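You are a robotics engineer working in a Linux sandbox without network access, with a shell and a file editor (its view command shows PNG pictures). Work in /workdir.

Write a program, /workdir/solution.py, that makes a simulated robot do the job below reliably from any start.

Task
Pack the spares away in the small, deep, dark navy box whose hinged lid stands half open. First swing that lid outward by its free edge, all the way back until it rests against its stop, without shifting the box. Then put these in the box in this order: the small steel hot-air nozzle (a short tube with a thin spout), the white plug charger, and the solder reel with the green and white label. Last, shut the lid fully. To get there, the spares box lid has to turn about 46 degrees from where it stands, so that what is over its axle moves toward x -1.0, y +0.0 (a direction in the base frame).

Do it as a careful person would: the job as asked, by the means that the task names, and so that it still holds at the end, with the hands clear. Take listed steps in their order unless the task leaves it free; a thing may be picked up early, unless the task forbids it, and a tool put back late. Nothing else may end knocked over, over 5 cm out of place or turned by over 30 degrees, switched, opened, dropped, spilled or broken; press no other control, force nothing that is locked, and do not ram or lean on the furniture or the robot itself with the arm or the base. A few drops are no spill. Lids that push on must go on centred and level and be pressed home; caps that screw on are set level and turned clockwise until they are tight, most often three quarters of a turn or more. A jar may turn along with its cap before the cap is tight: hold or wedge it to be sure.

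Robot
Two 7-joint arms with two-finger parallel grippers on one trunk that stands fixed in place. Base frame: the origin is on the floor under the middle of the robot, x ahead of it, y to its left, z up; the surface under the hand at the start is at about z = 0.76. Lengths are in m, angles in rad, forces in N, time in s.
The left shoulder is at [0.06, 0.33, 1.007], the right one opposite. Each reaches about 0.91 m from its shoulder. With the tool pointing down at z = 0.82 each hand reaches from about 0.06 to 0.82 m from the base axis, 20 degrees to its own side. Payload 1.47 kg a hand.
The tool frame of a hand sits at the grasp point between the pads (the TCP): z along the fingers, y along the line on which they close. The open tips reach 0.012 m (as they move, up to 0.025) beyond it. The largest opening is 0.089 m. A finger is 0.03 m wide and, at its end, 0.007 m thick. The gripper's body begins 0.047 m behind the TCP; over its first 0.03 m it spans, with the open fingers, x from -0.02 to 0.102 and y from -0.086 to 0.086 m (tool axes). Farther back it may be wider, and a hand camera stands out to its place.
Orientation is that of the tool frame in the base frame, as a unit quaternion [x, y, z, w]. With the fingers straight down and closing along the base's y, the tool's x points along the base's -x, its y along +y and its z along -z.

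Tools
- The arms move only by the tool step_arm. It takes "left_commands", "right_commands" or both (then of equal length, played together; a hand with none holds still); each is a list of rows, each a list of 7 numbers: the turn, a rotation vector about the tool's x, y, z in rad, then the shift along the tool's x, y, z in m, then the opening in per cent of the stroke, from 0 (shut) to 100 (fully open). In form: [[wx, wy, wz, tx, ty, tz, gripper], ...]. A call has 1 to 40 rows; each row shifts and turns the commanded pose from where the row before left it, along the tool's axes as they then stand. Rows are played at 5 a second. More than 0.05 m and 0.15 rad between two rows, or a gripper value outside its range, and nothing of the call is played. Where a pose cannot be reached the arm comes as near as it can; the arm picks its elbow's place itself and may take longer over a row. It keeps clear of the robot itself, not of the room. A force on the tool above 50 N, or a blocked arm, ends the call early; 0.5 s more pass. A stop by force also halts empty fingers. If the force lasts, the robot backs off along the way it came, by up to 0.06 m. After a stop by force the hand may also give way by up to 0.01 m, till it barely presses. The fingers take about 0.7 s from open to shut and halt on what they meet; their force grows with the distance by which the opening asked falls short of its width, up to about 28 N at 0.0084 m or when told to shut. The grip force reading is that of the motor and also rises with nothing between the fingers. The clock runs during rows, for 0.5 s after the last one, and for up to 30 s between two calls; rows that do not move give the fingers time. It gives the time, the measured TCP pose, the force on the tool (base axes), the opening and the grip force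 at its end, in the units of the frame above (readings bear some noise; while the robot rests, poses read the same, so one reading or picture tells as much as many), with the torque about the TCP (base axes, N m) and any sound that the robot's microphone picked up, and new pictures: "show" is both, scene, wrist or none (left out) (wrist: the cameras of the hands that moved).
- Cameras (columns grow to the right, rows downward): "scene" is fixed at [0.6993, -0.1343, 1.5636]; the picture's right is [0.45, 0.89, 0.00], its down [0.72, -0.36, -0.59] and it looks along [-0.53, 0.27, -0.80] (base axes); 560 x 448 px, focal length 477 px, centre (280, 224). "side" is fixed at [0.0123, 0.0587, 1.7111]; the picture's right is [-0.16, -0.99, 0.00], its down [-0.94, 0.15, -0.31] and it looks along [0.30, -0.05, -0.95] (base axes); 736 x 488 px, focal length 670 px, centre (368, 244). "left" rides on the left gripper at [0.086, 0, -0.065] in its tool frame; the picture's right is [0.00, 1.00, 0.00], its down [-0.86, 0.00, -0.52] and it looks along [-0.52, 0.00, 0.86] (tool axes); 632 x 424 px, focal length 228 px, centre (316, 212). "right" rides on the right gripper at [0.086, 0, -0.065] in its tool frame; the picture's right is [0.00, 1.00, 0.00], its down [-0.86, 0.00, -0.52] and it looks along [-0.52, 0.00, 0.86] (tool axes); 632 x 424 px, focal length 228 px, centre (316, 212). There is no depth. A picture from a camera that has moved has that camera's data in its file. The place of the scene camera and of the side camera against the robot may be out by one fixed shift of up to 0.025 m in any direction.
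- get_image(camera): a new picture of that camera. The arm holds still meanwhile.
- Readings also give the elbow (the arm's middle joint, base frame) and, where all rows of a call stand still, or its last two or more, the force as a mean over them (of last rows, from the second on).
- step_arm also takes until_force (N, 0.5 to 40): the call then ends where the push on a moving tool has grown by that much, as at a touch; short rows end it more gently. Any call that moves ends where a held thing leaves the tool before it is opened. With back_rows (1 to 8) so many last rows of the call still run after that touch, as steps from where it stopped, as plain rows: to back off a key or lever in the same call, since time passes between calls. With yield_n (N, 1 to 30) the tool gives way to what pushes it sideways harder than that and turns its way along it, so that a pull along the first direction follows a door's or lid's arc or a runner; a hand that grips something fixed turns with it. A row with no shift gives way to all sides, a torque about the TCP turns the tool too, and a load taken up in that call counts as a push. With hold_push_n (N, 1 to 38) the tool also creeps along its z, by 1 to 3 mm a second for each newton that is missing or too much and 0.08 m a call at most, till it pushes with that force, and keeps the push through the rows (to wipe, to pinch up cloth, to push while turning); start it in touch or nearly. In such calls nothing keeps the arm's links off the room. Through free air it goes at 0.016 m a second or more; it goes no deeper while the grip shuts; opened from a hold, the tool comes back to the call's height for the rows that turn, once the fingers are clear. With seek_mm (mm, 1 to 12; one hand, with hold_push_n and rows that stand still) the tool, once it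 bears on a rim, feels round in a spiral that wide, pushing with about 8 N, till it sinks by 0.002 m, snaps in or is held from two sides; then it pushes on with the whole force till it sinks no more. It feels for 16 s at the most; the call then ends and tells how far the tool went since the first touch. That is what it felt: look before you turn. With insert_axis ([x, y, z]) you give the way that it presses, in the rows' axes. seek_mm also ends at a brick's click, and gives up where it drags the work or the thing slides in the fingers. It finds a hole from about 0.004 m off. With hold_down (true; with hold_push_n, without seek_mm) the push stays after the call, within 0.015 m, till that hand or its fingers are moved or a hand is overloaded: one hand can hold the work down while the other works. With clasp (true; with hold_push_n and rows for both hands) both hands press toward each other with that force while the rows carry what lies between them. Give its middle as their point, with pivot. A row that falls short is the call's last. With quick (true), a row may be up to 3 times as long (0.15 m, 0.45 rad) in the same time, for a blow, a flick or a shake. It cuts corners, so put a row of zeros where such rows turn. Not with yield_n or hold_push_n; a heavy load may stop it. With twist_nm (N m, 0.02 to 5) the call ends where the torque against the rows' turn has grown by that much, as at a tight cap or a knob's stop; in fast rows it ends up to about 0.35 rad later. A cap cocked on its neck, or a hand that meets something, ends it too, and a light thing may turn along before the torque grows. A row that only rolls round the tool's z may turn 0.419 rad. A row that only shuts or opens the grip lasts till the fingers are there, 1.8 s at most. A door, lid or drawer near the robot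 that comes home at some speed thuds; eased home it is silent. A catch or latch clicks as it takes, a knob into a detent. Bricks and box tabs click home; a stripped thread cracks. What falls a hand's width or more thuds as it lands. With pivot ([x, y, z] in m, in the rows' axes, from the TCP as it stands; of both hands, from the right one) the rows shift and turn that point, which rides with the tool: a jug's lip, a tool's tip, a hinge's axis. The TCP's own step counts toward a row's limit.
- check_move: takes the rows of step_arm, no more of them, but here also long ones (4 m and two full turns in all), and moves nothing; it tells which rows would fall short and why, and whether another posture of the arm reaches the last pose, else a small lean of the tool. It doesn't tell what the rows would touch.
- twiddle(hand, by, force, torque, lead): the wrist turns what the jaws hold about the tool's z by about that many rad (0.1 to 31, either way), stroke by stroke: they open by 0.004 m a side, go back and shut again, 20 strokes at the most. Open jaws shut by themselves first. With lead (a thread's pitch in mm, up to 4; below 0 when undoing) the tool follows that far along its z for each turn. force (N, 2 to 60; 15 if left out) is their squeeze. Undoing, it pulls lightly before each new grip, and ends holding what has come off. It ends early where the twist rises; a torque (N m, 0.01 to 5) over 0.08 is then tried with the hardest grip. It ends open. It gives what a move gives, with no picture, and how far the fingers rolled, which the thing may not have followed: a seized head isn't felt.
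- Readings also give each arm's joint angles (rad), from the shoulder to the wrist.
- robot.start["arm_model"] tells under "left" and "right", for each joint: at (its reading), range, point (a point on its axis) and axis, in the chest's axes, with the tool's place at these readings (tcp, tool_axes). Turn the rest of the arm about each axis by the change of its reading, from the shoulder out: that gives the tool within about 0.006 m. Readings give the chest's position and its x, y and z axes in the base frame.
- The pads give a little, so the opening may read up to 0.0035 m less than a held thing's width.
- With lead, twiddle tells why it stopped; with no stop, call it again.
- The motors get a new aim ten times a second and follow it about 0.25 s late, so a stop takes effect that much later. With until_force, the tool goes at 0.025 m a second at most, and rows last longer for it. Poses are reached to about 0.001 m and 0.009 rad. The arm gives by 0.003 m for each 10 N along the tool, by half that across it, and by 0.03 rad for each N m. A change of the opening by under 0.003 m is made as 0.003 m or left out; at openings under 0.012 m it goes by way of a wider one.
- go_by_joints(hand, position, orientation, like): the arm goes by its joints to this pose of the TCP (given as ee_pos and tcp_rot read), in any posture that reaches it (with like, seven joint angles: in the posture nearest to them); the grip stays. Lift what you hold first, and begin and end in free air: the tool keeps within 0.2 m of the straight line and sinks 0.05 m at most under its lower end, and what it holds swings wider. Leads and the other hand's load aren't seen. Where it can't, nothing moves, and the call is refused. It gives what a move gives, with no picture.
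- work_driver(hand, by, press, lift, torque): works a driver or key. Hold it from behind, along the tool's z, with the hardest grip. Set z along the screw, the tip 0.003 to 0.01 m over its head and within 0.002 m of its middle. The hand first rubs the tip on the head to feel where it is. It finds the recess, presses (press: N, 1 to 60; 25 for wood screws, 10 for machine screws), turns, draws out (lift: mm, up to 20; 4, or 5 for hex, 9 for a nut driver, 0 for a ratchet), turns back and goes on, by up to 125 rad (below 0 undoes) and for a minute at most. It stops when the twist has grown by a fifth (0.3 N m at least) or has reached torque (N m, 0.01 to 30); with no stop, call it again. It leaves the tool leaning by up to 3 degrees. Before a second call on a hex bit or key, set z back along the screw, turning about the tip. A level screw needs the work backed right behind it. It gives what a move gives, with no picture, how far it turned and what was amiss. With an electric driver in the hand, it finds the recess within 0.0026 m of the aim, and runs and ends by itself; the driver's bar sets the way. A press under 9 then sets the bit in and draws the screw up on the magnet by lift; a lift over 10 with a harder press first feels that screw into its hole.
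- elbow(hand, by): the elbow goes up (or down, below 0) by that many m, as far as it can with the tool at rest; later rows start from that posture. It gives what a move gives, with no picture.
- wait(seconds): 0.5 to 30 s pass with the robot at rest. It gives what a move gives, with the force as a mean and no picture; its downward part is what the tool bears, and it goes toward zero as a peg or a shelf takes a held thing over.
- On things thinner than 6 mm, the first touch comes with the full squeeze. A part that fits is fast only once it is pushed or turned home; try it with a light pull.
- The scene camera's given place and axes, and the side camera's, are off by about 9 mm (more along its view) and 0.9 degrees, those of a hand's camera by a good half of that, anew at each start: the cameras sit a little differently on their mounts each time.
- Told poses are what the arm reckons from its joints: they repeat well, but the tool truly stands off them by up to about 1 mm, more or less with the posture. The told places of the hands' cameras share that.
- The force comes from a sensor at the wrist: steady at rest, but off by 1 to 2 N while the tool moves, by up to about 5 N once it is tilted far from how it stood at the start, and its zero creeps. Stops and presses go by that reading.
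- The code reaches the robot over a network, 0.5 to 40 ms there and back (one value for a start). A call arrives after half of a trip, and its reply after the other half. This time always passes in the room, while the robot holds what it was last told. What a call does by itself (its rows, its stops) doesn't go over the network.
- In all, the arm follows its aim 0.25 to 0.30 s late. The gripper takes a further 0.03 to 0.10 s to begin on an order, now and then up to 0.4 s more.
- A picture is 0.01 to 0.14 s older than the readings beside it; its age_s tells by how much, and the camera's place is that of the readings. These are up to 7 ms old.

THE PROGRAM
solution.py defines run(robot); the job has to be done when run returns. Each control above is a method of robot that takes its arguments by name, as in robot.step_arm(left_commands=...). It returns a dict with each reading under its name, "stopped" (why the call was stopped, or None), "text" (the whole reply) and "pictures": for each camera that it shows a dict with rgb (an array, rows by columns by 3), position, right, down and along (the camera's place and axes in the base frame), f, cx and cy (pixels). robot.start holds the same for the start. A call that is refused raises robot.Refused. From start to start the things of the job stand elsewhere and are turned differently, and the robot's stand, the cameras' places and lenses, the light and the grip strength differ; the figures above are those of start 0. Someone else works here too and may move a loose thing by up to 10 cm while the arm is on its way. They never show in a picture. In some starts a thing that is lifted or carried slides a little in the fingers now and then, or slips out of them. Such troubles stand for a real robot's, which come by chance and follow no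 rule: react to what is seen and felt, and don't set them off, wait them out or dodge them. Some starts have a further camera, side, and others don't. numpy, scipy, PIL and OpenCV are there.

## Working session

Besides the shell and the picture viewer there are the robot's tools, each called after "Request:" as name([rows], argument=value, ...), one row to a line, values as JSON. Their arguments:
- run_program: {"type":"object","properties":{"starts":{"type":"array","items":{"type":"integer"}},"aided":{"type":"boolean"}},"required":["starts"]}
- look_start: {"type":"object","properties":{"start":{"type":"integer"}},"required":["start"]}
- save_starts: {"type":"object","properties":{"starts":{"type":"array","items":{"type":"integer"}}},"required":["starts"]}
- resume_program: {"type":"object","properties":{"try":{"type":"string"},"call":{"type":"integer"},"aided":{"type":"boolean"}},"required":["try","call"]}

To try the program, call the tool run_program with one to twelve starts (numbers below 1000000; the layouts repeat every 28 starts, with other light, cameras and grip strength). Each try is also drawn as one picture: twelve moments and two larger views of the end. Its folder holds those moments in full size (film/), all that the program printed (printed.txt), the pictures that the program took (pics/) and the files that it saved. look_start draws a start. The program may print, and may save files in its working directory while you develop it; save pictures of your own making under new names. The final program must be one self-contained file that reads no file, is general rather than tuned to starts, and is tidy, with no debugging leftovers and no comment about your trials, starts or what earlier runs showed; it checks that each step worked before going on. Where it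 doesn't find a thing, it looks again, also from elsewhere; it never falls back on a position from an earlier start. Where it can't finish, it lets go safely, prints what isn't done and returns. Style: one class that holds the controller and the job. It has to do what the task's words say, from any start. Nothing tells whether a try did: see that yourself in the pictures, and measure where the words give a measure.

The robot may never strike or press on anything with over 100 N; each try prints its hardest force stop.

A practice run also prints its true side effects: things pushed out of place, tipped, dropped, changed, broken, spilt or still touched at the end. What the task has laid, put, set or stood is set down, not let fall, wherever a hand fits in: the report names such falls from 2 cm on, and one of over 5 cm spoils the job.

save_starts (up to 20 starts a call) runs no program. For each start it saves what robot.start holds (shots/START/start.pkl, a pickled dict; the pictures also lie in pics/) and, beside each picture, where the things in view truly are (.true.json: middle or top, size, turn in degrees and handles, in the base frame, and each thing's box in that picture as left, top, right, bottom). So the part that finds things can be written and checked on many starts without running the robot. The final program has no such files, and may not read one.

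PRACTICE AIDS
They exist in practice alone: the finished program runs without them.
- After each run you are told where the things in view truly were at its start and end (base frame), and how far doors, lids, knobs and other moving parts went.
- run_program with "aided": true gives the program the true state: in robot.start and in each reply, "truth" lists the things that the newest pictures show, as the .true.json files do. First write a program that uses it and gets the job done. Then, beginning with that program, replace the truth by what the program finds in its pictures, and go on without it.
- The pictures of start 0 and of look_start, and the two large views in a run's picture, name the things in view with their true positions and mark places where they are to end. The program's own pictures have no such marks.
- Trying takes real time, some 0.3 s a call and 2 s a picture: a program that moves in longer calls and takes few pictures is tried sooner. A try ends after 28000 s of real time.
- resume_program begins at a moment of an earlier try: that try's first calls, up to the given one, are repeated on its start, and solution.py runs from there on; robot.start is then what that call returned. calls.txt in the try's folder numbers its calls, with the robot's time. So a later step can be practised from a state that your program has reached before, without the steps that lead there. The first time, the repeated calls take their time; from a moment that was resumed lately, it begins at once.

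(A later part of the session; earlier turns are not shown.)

Request:
run_program(starts=[131,132,133,134,135,136,137,138,139,140,141,142])

```text
start 131: the program ran to its end; ended at 291 s after 171 calls; force stops 0; side effects: none; picture: runs/050_start131/film.png
truly, at the start (base frame, m): spares box lid middle [0.368, 0.016, 0.877], turned to 53.8 degrees (shut 0.0, open 100.0); spare hot-air nozzle middle [0.459, 0.01, 0.777], turned -30.0 degrees; navy spares box middle [0.36, -0.005, 0.797], turned -21.0 degrees; plug charger middle [0.211, 0.115, 0.772], turned 174.0 degrees; solder reel middle [0.386, -0.163, 0.772], turned -124.0 degrees; soldering station plug middle [0.54, -0.242, 0.91], turned 0.0 degrees; soldering station cord middle [0.521, -0.279, 0.795]; orange keypad flex middle [0.536, 0.159, 0.753], turned 162.0 degrees; opened phone housing middle [0.54, 0.18, 0.753], turned 170.0 degrees; soldering station middle [0.516, -0.405, 0.802], turned 90.0 degrees
truly, at the end (base frame, m): spares box lid middle [0.362, -0.003, 0.838], turned to -0.0 degrees (shut 0.0, open 100.0); spare hot-air nozzle middle [0.369, -0.04, 0.781], turned -102.0 degrees; navy spares box middle [0.362, -0.002, 0.797], turned -21.0 degrees; plug charger middle [0.358, 0.009, 0.776], turned 109.0 degrees; solder reel middle [0.362, -0.003, 0.8], turned -70.0 degrees; soldering station middle [0.516, -0.405, 0.802], turned 90.0 degrees; soldering station plug middle [0.54, -0.242, 0.91], turned 0.0 degrees; brass wool tip cleaner middle [0.5, -0.505, 0.778], turned 90.0 degrees; soldering station cord middle [0.521, -0.279, 0.795]; soldering iron cord middle [0.567, -0.629, 0.769]
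truly, parts that move: spares box lid turns from 0 (shut) to 100 (open) degrees: 53.8 at the start, -0 to 100 on the way, -0 at the end; tool case lid turns from 0 (shut) to 105 (open) degrees: -0 at the start, -0 to -0 on the way, -0 at the end; iron power switch turns from -12 (shut) to 12 (open) degrees: -12 at the start, -12 to -12 on the way, -12 at the end; side cutters arm turns from 0 (shut) to 26 (open) degrees: -0 at the start, -0 to -0 on the way, -0 at the end
Done: find the box
Done: open the lid
Done: pack the nozzle
Setback (pack the charger): the box seemed to have moved
Done: pack the charger
Done: pack the reel
Done: shut the lid

start 132: the program ran to its end; ended at 295 s after 174 calls; force stops 0; side effects: none; picture: runs/050_start132/film.png
truly, at the start (base frame, m): spares box lid middle [0.443, -0.086, 0.877], turned to 53.8 degrees (shut 0.0, open 100.0); spare hot-air nozzle middle [0.464, 0.129, 0.777], turned -24.0 degrees; navy spares box middle [0.445, -0.064, 0.797], turned 176.0 degrees; plug charger middle [0.265, 0.109, 0.772], turned -142.0 degrees; solder reel middle [0.275, -0.141, 0.772], turned -172.0 degrees; soldering station plug middle [0.59, -0.292, 0.91], turned 0.0 degrees; soldering station cord middle [0.571, -0.329, 0.795]; soldering station middle [0.566, -0.455, 0.802], turned 90.0 degrees; iron power switch middle [0.626, -0.419, 0.812], turned to -12.0 degrees (shut -12.0, open 12.0)
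truly, at the end (base frame, m): spares box lid middle [0.446, -0.063, 0.838], turned to -0.0 degrees (shut 0.0, open 100.0); spare hot-air nozzle middle [0.483, -0.052, 0.781], turned -40.0 degrees; navy spares box middle [0.446, -0.064, 0.797], turned 175.0 degrees; plug charger middle [0.436, -0.071, 0.776], turned -135.0 degrees; solder reel middle [0.444, -0.063, 0.8], turned -177.0 degrees; soldering station plug middle [0.59, -0.292, 0.91], turned 0.0 degrees; soldering station middle [0.566, -0.455, 0.802], turned 90.0 degrees; iron power switch middle [0.626, -0.419, 0.812], turned to -12.0 degrees (shut -12.0, open 12.0); soldering station cord middle [0.571, -0.329, 0.795]
truly, parts that move: spares box lid turns from 0 (shut) to 100 (open) degrees: 53.8 at the start, -0 to 100 on the way, -0 at the end; iron power switch turns from -12 (shut) to 12 (open) degrees: -12 at the start, -12 to -12 on the way, -12 at the end; tool case lid turns from 0 (shut) to 105 (open) degrees: -0 at the start, -0 to -0 on the way, -0 at the end
Done: find the box
Done: open the lid
Setback (pack the nozzle): the fingers did not close on the nozzle
Done: pack the nozzle
Done: pack the charger
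Done: pack the reel
Done: shut the lid

start 133: the program ran to its end; ended at 266 s after 146 calls; force stops 0; side effects: none; picture: runs/050_start133/film.png
truly, at the start (base frame, m): spares box lid middle [0.428, 0.042, 0.877], turned to 53.8 degrees (shut 0.0, open 100.0); spare hot-air nozzle middle [0.47, 0.154, 0.777], turned -50.0 degrees; navy spares box middle [0.448, 0.053, 0.797], turned 120.0 degrees; plug charger middle [0.29, -0.12, 0.772], turned 68.0 degrees; solder reel middle [0.453, -0.195, 0.772], turned 94.0 degrees; soldering station plug middle [0.59, -0.292, 0.91], turned 0.0 degrees
truly, at the end (base frame, m): spares box lid middle [0.449, 0.052, 0.838], turned to -0.0 degrees (shut 0.0, open 100.0); spare hot-air nozzle middle [0.443, 0.09, 0.781], turned 159.0 degrees; navy spares box middle [0.448, 0.052, 0.797], turned 120.0 degrees; plug charger middle [0.445, 0.039, 0.776], turned -110.0 degrees; solder reel middle [0.451, 0.051, 0.8], turned 124.0 degrees; soldering station plug middle [0.59, -0.292, 0.91], turned 0.0 degrees; soldering station middle [0.566, -0.455, 0.802], turned 90.0 degrees; brass wool tip cleaner middle [0.55, -0.555, 0.778], turned 90.0 degrees; iron power switch middle [0.626, -0.419, 0.812], turned to -12.0 degrees (shut -12.0, open 12.0); soldering station cord middle [0.571, -0.329, 0.795]; iron temperature knob middle [0.628, -0.479, 0.792], turned to 0.0 degrees (shut 0.0, open 270.0)
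truly, parts that move: spares box lid turns from 0 (shut) to 100 (open) degrees: 53.8 at the start, -0 to 100 on the way, -0 at the end; iron power switch turns from -12 (shut) to 12 (open) degrees: -12 at the start, -12 to -12 on the way, -12 at the end; iron temperature knob turns from 0 (shut) to 270 (open) degrees: 0 at the start, 0 to 0 on the way, 0 at the end; tool case lid turns from 0 (shut) to 105 (open) degrees: -0 at the start, -0 to -0 on the way, -0 at the end; side cutters arm turns from 0 (shut) to 26 (open) degrees: -0 at the start, -0 to -0 on the way, -0 at the end
Done: find the box
Done: open the lid
Done: pack the nozzle
Done: pack the charger
Done: pack the reel
Done: shut the lid

start 134: the program ran to its end; ended at 244 s after 144 calls; force stops 0; side effects: none; picture: runs/050_start134/film.png
truly, at the start (base frame, m): spares box lid middle [0.518, 0.018, 0.877], turned to 53.8 degrees (shut 0.0, open 100.0); spare hot-air nozzle middle [0.436, 0.103, 0.777], turned -112.0 degrees; navy spares box middle [0.506, -0.001, 0.797], turned -32.0 degrees; plug charger middle [0.438, 0.158, 0.772], turned -164.0 degrees; solder reel middle [0.306, 0.08, 0.772], turned -34.0 degrees; soldering station plug middle [0.64, -0.192, 0.91], turned 0.0 degrees; soldering station cord middle [0.621, -0.229, 0.795]
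truly, at the end (base frame, m): spares box lid middle [0.507, -0.003, 0.838], turned to -0.0 degrees (shut 0.0, open 100.0); spare hot-air nozzle middle [0.531, -0.032, 0.781], turned -68.0 degrees; navy spares box middle [0.508, -0.002, 0.797], turned -32.0 degrees; plug charger middle [0.505, 0.012, 0.776], turned 98.0 degrees; solder reel middle [0.507, -0.003, 0.8], turned -22.0 degrees; brass wool tip cleaner middle [0.6, -0.455, 0.778], turned 90.0 degrees; soldering station middle [0.616, -0.355, 0.802], turned 90.0 degrees
truly, parts that move: spares box lid turns from 0 (shut) to 100 (open) degrees: 53.8 at the start, -0 to 100 on the way, -0 at the end; iron power switch turns from -12 (shut) to 12 (open) degrees: -12 at the start, -12 to -12 on the way, -12 at the end; tool case lid turns from 0 (shut) to 105 (open) degrees: -0 at the start, -0 to -0 on the way, -0 at the end; side cutters arm turns from 0 (shut) to 26 (open) degrees: -0 at the start, -0 to -0 on the way, -0 at the end; iron temperature knob turns from 0 (shut) to 270 (open) degrees: 0 at the start, 0 to 0 on the way, 0 at the end
Done: find the box
Done: open the lid
Done: pack the nozzle
Done: pack the charger
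Done: pack the reel
Done: shut the lid

start 135: the program ran to its end; ended at 367 s after 216 calls; force stops 0; side effects: none; picture: runs/050_start135/film.png
truly, at the start (base frame, m): spares box lid middle [0.234, 0.031, 0.877], turned to 53.8 degrees (shut 0.0, open 100.0); spare hot-air nozzle middle [0.441, 0.145, 0.777], turned 53.0 degrees; navy spares box middle [0.234, 0.008, 0.797], turned 1.0 degrees; plug charger middle [0.388, 0.201, 0.772], turned -17.0 degrees; solder reel middle [0.44, -0.04, 0.772], turned 161.0 degrees; soldering station plug middle [0.54, -0.192, 0.91], turned 0.0 degrees; soldering station cord middle [0.521, -0.229, 0.795]; opened phone housing middle [0.54, 0.23, 0.753], turned 170.0 degrees; orange keypad flex middle [0.536, 0.209, 0.753], turned 162.0 degrees
truly, at the end (base frame, m): spares box lid middle [0.235, 0.01, 0.838], turned to -0.0 degrees (shut 0.0, open 100.0); spare hot-air nozzle middle [0.27, -0.002, 0.781], turned 24.0 degrees; navy spares box middle [0.235, 0.011, 0.797], turned 1.0 degrees; plug charger middle [0.226, 0.021, 0.776], turned 131.0 degrees; solder reel middle [0.234, 0.012, 0.8], turned -169.0 degrees; soldering station middle [0.516, -0.355, 0.802], turned 90.0 degrees; brass wool tip cleaner middle [0.5, -0.455, 0.778], turned 90.0 degrees; iron temperature knob middle [0.578, -0.379, 0.792], turned to 0.0 degrees (shut 0.0, open 270.0); iron power switch middle [0.576, -0.319, 0.812], turned to -12.0 degrees (shut -12.0, open 12.0); soldering iron middle [0.478, -0.689, 0.793], turned 90.0 degrees; soldering iron cord middle [0.567, -0.579, 0.769]; plywood offcut middle [0.591, -0.498, 0.763], turned 100.0 degrees; soldering iron rest middle [0.478, -0.7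, 0.781], turned 90.0 degrees; soldering station cord middle [0.521, -0.229, 0.795]
truly, parts that move: spares box lid turns from 0 (shut) to 100 (open) degrees: 53.8 at the start, -0 to 100 on the way, -0 at the end; iron temperature knob turns from 0 (shut) to 270 (open) degrees: 0 at the start, 0 to 0 on the way, 0 at the end; iron power switch turns from -12 (shut) to 12 (open) degrees: -12 at the start, -12 to -12 on the way, -12 at the end; tool case lid turns from 0 (shut) to 105 (open) degrees: -0 at the start, -0 to -0 on the way, -0 at the end; side cutters arm turns from 0 (shut) to 26 (open) degrees: -0 at the start, -0 to -0 on the way, -0 at the end; syringe plunger slides from 0 (shut) to 45 (open) mm: 0 at the start, 0 to 0 on the way, 0 at the end
Done: find the box
Done: open the lid
Done: pack the nozzle
Setback (pack the charger): the box seemed to have moved
Setback (pack the charger): the charger seemed to have moved
Done: pack the charger
Done: pack the reel
Done: shut the lid

start 136: the program ran to its end; ended at 250 s after 146 calls; force stops 0; side effects: none; picture: runs/050_start136/film.png
truly, at the start (base frame, m): spares box lid middle [0.45, 0.051, 0.877], turned to 53.8 degrees (shut 0.0, open 100.0); spare hot-air nozzle middle [0.542, 0.164, 0.777], turned -137.0 degrees; navy spares box middle [0.473, 0.049, 0.797], turned 86.0 degrees; plug charger middle [0.326, 0.14, 0.772], turned 95.0 degrees; solder reel middle [0.369, -0.2, 0.772], turned 6.0 degrees; soldering station plug middle [0.64, -0.292, 0.91], turned 0.0 degrees; opened phone housing middle [0.64, 0.13, 0.753], turned 170.0 degrees; orange keypad flex middle [0.636, 0.109, 0.753], turned 162.0 degrees
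truly, at the end (base frame, m): spares box lid middle [0.474, 0.049, 0.838], turned to -0.0 degrees (shut 0.0, open 100.0); spare hot-air nozzle middle [0.484, 0.014, 0.781], turned -156.0 degrees; navy spares box middle [0.473, 0.049, 0.797], turned 86.0 degrees; plug charger middle [0.463, 0.06, 0.776], turned 136.0 degrees; solder reel middle [0.474, 0.05, 0.8], turned 32.0 degrees; soldering station middle [0.616, -0.455, 0.802], turned 90.0 degrees; brass wool tip cleaner middle [0.6, -0.555, 0.778], turned 90.0 degrees
truly, parts that move: spares box lid turns from 0 (shut) to 100 (open) degrees: 53.8 at the start, -0 to 100 on the way, -0 at the end; tool case lid turns from 0 (shut) to 105 (open) degrees: -0 at the start, -0 to -0 on the way, -0 at the end; iron power switch turns from -12 (shut) to 12 (open) degrees: -12 at the start, -12 to -12 on the way, -12 at the end
Done: find the box
Done: open the lid
Done: pack the nozzle
Done: pack the charger
Done: pack the reel
Done: shut the lid

start 137: the program ran to its end; ended at 245 s after 145 calls; force stops 0; side effects: none; picture: runs/050_start137/film.png
truly, at the start (base frame, m): spares box lid middle [0.406, -0.02, 0.877], turned to 53.8 degrees (shut 0.0, open 100.0); spare hot-air nozzle middle [0.436, 0.195, 0.777], turned -6.0 degrees; navy spares box middle [0.417, -0.04, 0.797], turned 29.0 degrees; plug charger middle [0.501, 0.146, 0.772], turned -96.0 degrees; solder reel middle [0.496, -0.15, 0.772], turned -168.0 degrees; soldering station plug middle [0.64, -0.242, 0.91], turned 0.0 degrees
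truly, at the end (base frame, m): spares box lid middle [0.419, -0.037, 0.838], turned to -0.0 degrees (shut 0.0, open 100.0); spare hot-air nozzle middle [0.394, -0.066, 0.781], turned -35.0 degrees; navy spares box middle [0.418, -0.037, 0.797], turned 29.0 degrees; plug charger middle [0.422, -0.023, 0.776], turned 79.0 degrees; solder reel middle [0.419, -0.035, 0.8], turned -153.0 degrees; soldering station middle [0.616, -0.405, 0.802], turned 90.0 degrees; soldering station plug middle [0.64, -0.242, 0.91], turned 0.0 degrees
truly, parts that move: spares box lid turns from 0 (shut) to 100 (open) degrees: 53.8 at the start, -0 to 100 on the way, -0 at the end; tool case lid turns from 0 (shut) to 105 (open) degrees: -0 at the start, -0 to -0 on the way, -0 at the end; iron power switch turns from -12 (shut) to 12 (open) degrees: -12 at the start, -12 to -12 on the way, -12 at the end
Done: find the box
Done: open the lid
Done: pack the nozzle
Done: pack the charger
Done: pack the reel
Done: shut the lid

start 138: the program ran to its end; ended at 259 s after 156 calls; force stops 0; side effects: none; picture: runs/050_start138/film.png
truly, at the start (base frame, m): spares box lid middle [0.436, -0.085, 0.877], turned to 53.8 degrees (shut 0.0, open 100.0); spare hot-air nozzle middle [0.456, 0.068, 0.777], turned 18.0 degrees; navy spares box middle [0.445, -0.064, 0.797], turned 157.0 degrees; plug charger middle [0.396, 0.059, 0.772], turned -111.0 degrees; solder reel middle [0.256, 0.011, 0.772], turned -143.0 degrees; soldering station plug middle [0.59, -0.242, 0.91], turned 0.0 degrees; orange keypad flex middle [0.586, 0.158, 0.753], turned 162.0 degrees; opened phone housing middle [0.59, 0.18, 0.753], turned 170.0 degrees; soldering station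 cord middle [0.571, -0.279, 0.795]; soldering station middle [0.566, -0.405, 0.802], turned 90.0 degrees
truly, at the end (base frame, m): spares box lid middle [0.446, -0.064, 0.838], turned to -0.0 degrees (shut 0.0, open 100.0); spare hot-air nozzle middle [0.483, -0.064, 0.781], turned 11.0 degrees; navy spares box middle [0.445, -0.064, 0.797], turned 157.0 degrees; plug charger middle [0.435, -0.068, 0.776], turned -152.0 degrees; solder reel middle [0.445, -0.063, 0.8], turned -166.0 degrees; soldering station middle [0.566, -0.405, 0.802], turned 90.0 degrees; soldering station plug middle [0.59, -0.242, 0.91], turned 0.0 degrees; iron power switch middle [0.625, -0.369, 0.812], turned to -12.0 degrees (shut -12.0, open 12.0); soldering station cord middle [0.571, -0.279, 0.795]
truly, parts that move: spares box lid turns from 0 (shut) to 100 (open) degrees: 53.8 at the start, -0 to 100 on the way, -0 at the end; iron power switch turns from -12 (shut) to 12 (open) degrees: -12 at the start, -12 to -12 on the way, -12 at the end; tool case lid turns from 0 (shut) to 105 (open) degrees: -0 at the start, -0 to -0 on the way, -0 at the end; side cutters arm turns from 0 (shut) to 26 (open) degrees: -0 at the start, -0 to -0 on the way, -0 at the end
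Done: find the box
Done: open the lid
Done: pack the nozzle
Done: pack the charger
Setback (pack the reel): the box seemed to have moved
Done: pack the reel
Done: shut the lid

start 139: the program ran to its end; ended at 259 s after 147 calls; force stops 0; side effects: none; picture: runs/050_start139/film.png
truly, at the start (base frame, m): spares box lid middle [0.484, -0.098, 0.877], turned to 53.8 degrees (shut 0.0, open 100.0); spare hot-air nozzle middle [0.298, -0.042, 0.777], turned -164.0 degrees; navy spares box middle [0.477, -0.12, 0.797], turned -17.0 degrees; plug charger middle [0.409, -0.019, 0.772], turned -176.0 degrees; solder reel middle [0.302, -0.232, 0.772], turned -18.0 degrees; soldering station plug middle [0.64, -0.292, 0.91], turned 0.0 degrees
truly, at the end (base frame, m): spares box lid middle [0.479, -0.119, 0.838], turned to -0.0 degrees (shut 0.0, open 100.0); spare hot-air nozzle middle [0.44, -0.118, 0.781], turned 178.0 degrees; navy spares box middle [0.479, -0.118, 0.797], turned -17.0 degrees; plug charger middle [0.477, -0.125, 0.776], turned -141.0 degrees; solder reel middle [0.481, -0.119, 0.8], turned -18.0 degrees; soldering station plug middle [0.64, -0.292, 0.91], turned 0.0 degrees; soldering station middle [0.616, -0.455, 0.802], turned 90.0 degrees
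truly, parts that move: spares box lid turns from 0 (shut) to 100 (open) degrees: 53.8 at the start, -0 to 100 on the way, -0 at the end; tool case lid turns from 0 (shut) to 105 (open) degrees: -0 at the start, -0 to -0 on the way, -0 at the end; iron power switch turns from -12 (shut) to 12 (open) degrees: -12 at the start, -12 to -12 on the way, -12 at the end
Done: find the box
Done: open the lid
Done: pack the nozzle
Done: pack the charger
Done: pack the reel
Done: shut the lid

start 140: the program ran to its end; ended at 312 s after 181 calls; force stops 0; side effects: none; picture: runs/050_start140/film.png
truly, at the start (base frame, m): spares box lid middle [0.316, 0.06, 0.877], turned to 53.8 degrees (shut 0.0, open 100.0); spare hot-air nozzle middle [0.286, 0.167, 0.777], turned -42.0 degrees; navy spares box middle [0.339, 0.061, 0.797], turned 93.0 degrees; plug charger middle [0.214, 0.018, 0.772], turned 109.0 degrees; solder reel middle [0.404, -0.162, 0.772], turned 137.0 degrees; soldering station plug middle [0.54, -0.242, 0.91], turned 0.0 degrees; soldering station cord middle [0.521, -0.279, 0.795]; opened phone housing middle [0.54, 0.18, 0.753], turned 170.0 degrees; orange keypad flex middle [0.536, 0.158, 0.753], turned 162.0 degrees; soldering station middle [0.516, -0.405, 0.802], turned 90.0 degrees
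truly, at the end (base frame, m): spares box lid middle [0.34, 0.06, 0.838], turned to -0.0 degrees (shut 0.0, open 100.0); spare hot-air nozzle middle [0.355, 0.025, 0.781], turned -85.0 degrees; navy spares box middle [0.339, 0.06, 0.797], turned 92.0 degrees; plug charger middle [0.328, 0.067, 0.776], turned 141.0 degrees; solder reel middle [0.338, 0.063, 0.8], turned -124.0 degrees; soldering station middle [0.516, -0.405, 0.802], turned 90.0 degrees; soldering station plug middle [0.54, -0.242, 0.91], turned 0.0 degrees; brass wool tip cleaner middle [0.5, -0.505, 0.778], turned 90.0 degrees; soldering station cord middle [0.521, -0.279, 0.795]; soldering iron cord middle [0.567, -0.629, 0.769]
truly, parts that move: spares box lid turns from 0 (shut) to 100 (open) degrees: 53.8 at the start, -0 to 100 on the way, -0 at the end; tool case lid turns from 0 (shut) to 105 (open) degrees: -0 at the start, -0 to -0 on the way, -0 at the end; iron power switch turns from -12 (shut) to 12 (open) degrees: -12 at the start, -12 to -12 on the way, -12 at the end; side cutters arm turns from 0 (shut) to 26 (open) degrees: -0 at the start, -0 to -0 on the way, -0 at the end; iron temperature knob turns from 0 (shut) to 270 (open) degrees: 0 at the start, 0 to 0 on the way, 0 at the end
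Done: find the box
Done: open the lid
Done: pack the nozzle
Done: pack the charger
Setback (pack the reel): the reel slipped out of the fingers
Done: pack the reel
Done: shut the lid

start 141: the program ran to its end; ended at 646 s after 350 calls; force stops 0; side effects: none; picture: runs/050_start141/film.png
truly, at the start (base frame, m): spares box lid middle [0.371, 0.04, 0.877], turned to 53.8 degrees (shut 0.0, open 100.0); spare hot-air nozzle middle [0.431, 0.119, 0.777], turned 12.0 degrees; navy spares box middle [0.376, 0.018, 0.797], turned 12.0 degrees; plug charger middle [0.358, 0.126, 0.772], turned -141.0 degrees; solder reel middle [0.342, -0.085, 0.772], turned -112.0 degrees; soldering station plug middle [0.64, -0.242, 0.91], turned 0.0 degrees
truly, at the end (base frame, m): spares box lid middle [0.378, 0.021, 0.838], turned to -0.0 degrees (shut 0.0, open 100.0); spare hot-air nozzle middle [0.345, 0.001, 0.781], turned -33.0 degrees; navy spares box middle [0.378, 0.021, 0.797], turned 12.0 degrees; plug charger middle [0.391, 0.036, 0.776], turned 61.0 degrees; solder reel middle [0.386, 0.027, 0.8], turned -57.0 degrees; soldering station middle [0.616, -0.405, 0.802], turned 90.0 degrees
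truly, parts that move: spares box lid turns from 0 (shut) to 100 (open) degrees: 53.8 at the start, -0 to 100 on the way, -0 at the end; tool case lid turns from 0 (shut) to 105 (open) degrees: -0 at the start, -0 to -0 on the way, -0 at the end; iron power switch turns from -12 (shut) to 12 (open) degrees: -12 at the start, -12 to -12 on the way, -12 at the end
Done: find the box
Done: open the lid
Setback (pack the nozzle): the nozzle seemed to have moved
Setback (pack the nozzle): the nozzle slipped out of the fingers
Setback (pack the nozzle): the nozzle is not in the box yet
Setback (pack the nozzle): the nozzle is not in the box yet
Setback (pack the nozzle): the box seemed to have moved
Done: pack the nozzle
Done: pack the charger
Setback (pack the reel): the reel slipped out of the fingers
Done: pack the reel
Done: shut the lid

start 142: the program ran to its end; ended at 403 s after 223 calls; force stops 0; side effects: none; picture: runs/050_start142/film.png
truly, at the start (base frame, m): spares box lid middle [0.437, -0.004, 0.877], turned to 53.8 degrees (shut 0.0, open 100.0); spare hot-air nozzle middle [0.423, 0.221, 0.777], turned 100.0 degrees; navy spares box middle [0.425, -0.023, 0.797], turned -32.0 degrees; plug charger middle [0.419, 0.132, 0.772], turned 116.0 degrees; solder reel middle [0.253, -0.06, 0.772], turned 41.0 degrees; soldering station plug middle [0.59, -0.242, 0.91], turned 0.0 degrees; soldering station cord middle [0.571, -0.279, 0.795]; orange keypad flex middle [0.586, 0.158, 0.753], turned 162.0 degrees; opened phone housing middle [0.59, 0.18, 0.753], turned 170.0 degrees; soldering station middle [0.566, -0.405, 0.802], turned 90.0 degrees
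truly, at the end (base frame, m): spares box lid middle [0.427, -0.025, 0.838], turned to -0.0 degrees (shut 0.0, open 100.0); spare hot-air nozzle middle [0.451, -0.055, 0.781], turned 56.0 degrees; navy spares box middle [0.428, -0.025, 0.797], turned -31.0 degrees; plug charger middle [0.425, -0.029, 0.776], turned -86.0 degrees; solder reel middle [0.426, -0.021, 0.8], turned 56.0 degrees; soldering station middle [0.566, -0.405, 0.802], turned 90.0 degrees; brass wool tip cleaner middle [0.55, -0.505, 0.778], turned 90.0 degrees; soldering station cord middle [0.571, -0.279, 0.795]
truly, parts that move: spares box lid turns from 0 (shut) to 100 (open) degrees: 53.8 at the start, -0 to 100 on the way, -0 at the end; tool case lid turns from 0 (shut) to 105 (open) degrees: -0 at the start, -0 to -0 on the way, -0 at the end; iron power switch turns from -12 (shut) to 12 (open) degrees: -12 at the start, -12 to -12 on the way, -12 at the end; iron temperature knob turns from 0 (shut) to 270 (open) degrees: 0 at the start, 0 to 0 on the way, 0 at the end
Done: find the box
Done: open the lid
Setback (pack the nozzle): the nozzle slipped out of the fingers
Setback (pack the nozzle): the nozzle is not in the box yet
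Done: pack the nozzle
Done: pack the charger
Done: pack the reel
Done: shut the lid
```

```bash
cd /workdir; md5sum solution.py runs/050_start142/solution.py; grep -nE "truth|pickle|hook|/workdir|open\(|start [0-9]|trial|debug|TODO|time\.sleep" solution.py; grep -c "^class " solution.py; grep -c slipped runs/049_*/printed.txt runs/050_*/printed.txt | grep -v ":0"; grep -l "NOT DONE" runs/049_*/printed.txt runs/050_*/printed.txt | wc -l
```

```text
c13772a43c6132e1c893ab85a8dc8cef  solution.py
c13772a43c6132e1c893ab85a8dc8cef  runs/050_start142/solution.py
1
runs/049_start123/printed.txt:1
runs/049_start126/printed.txt:1
runs/050_start140/printed.txt:1
runs/050_start141/printed.txt:2
runs/050_start142/printed.txt:1
0
```

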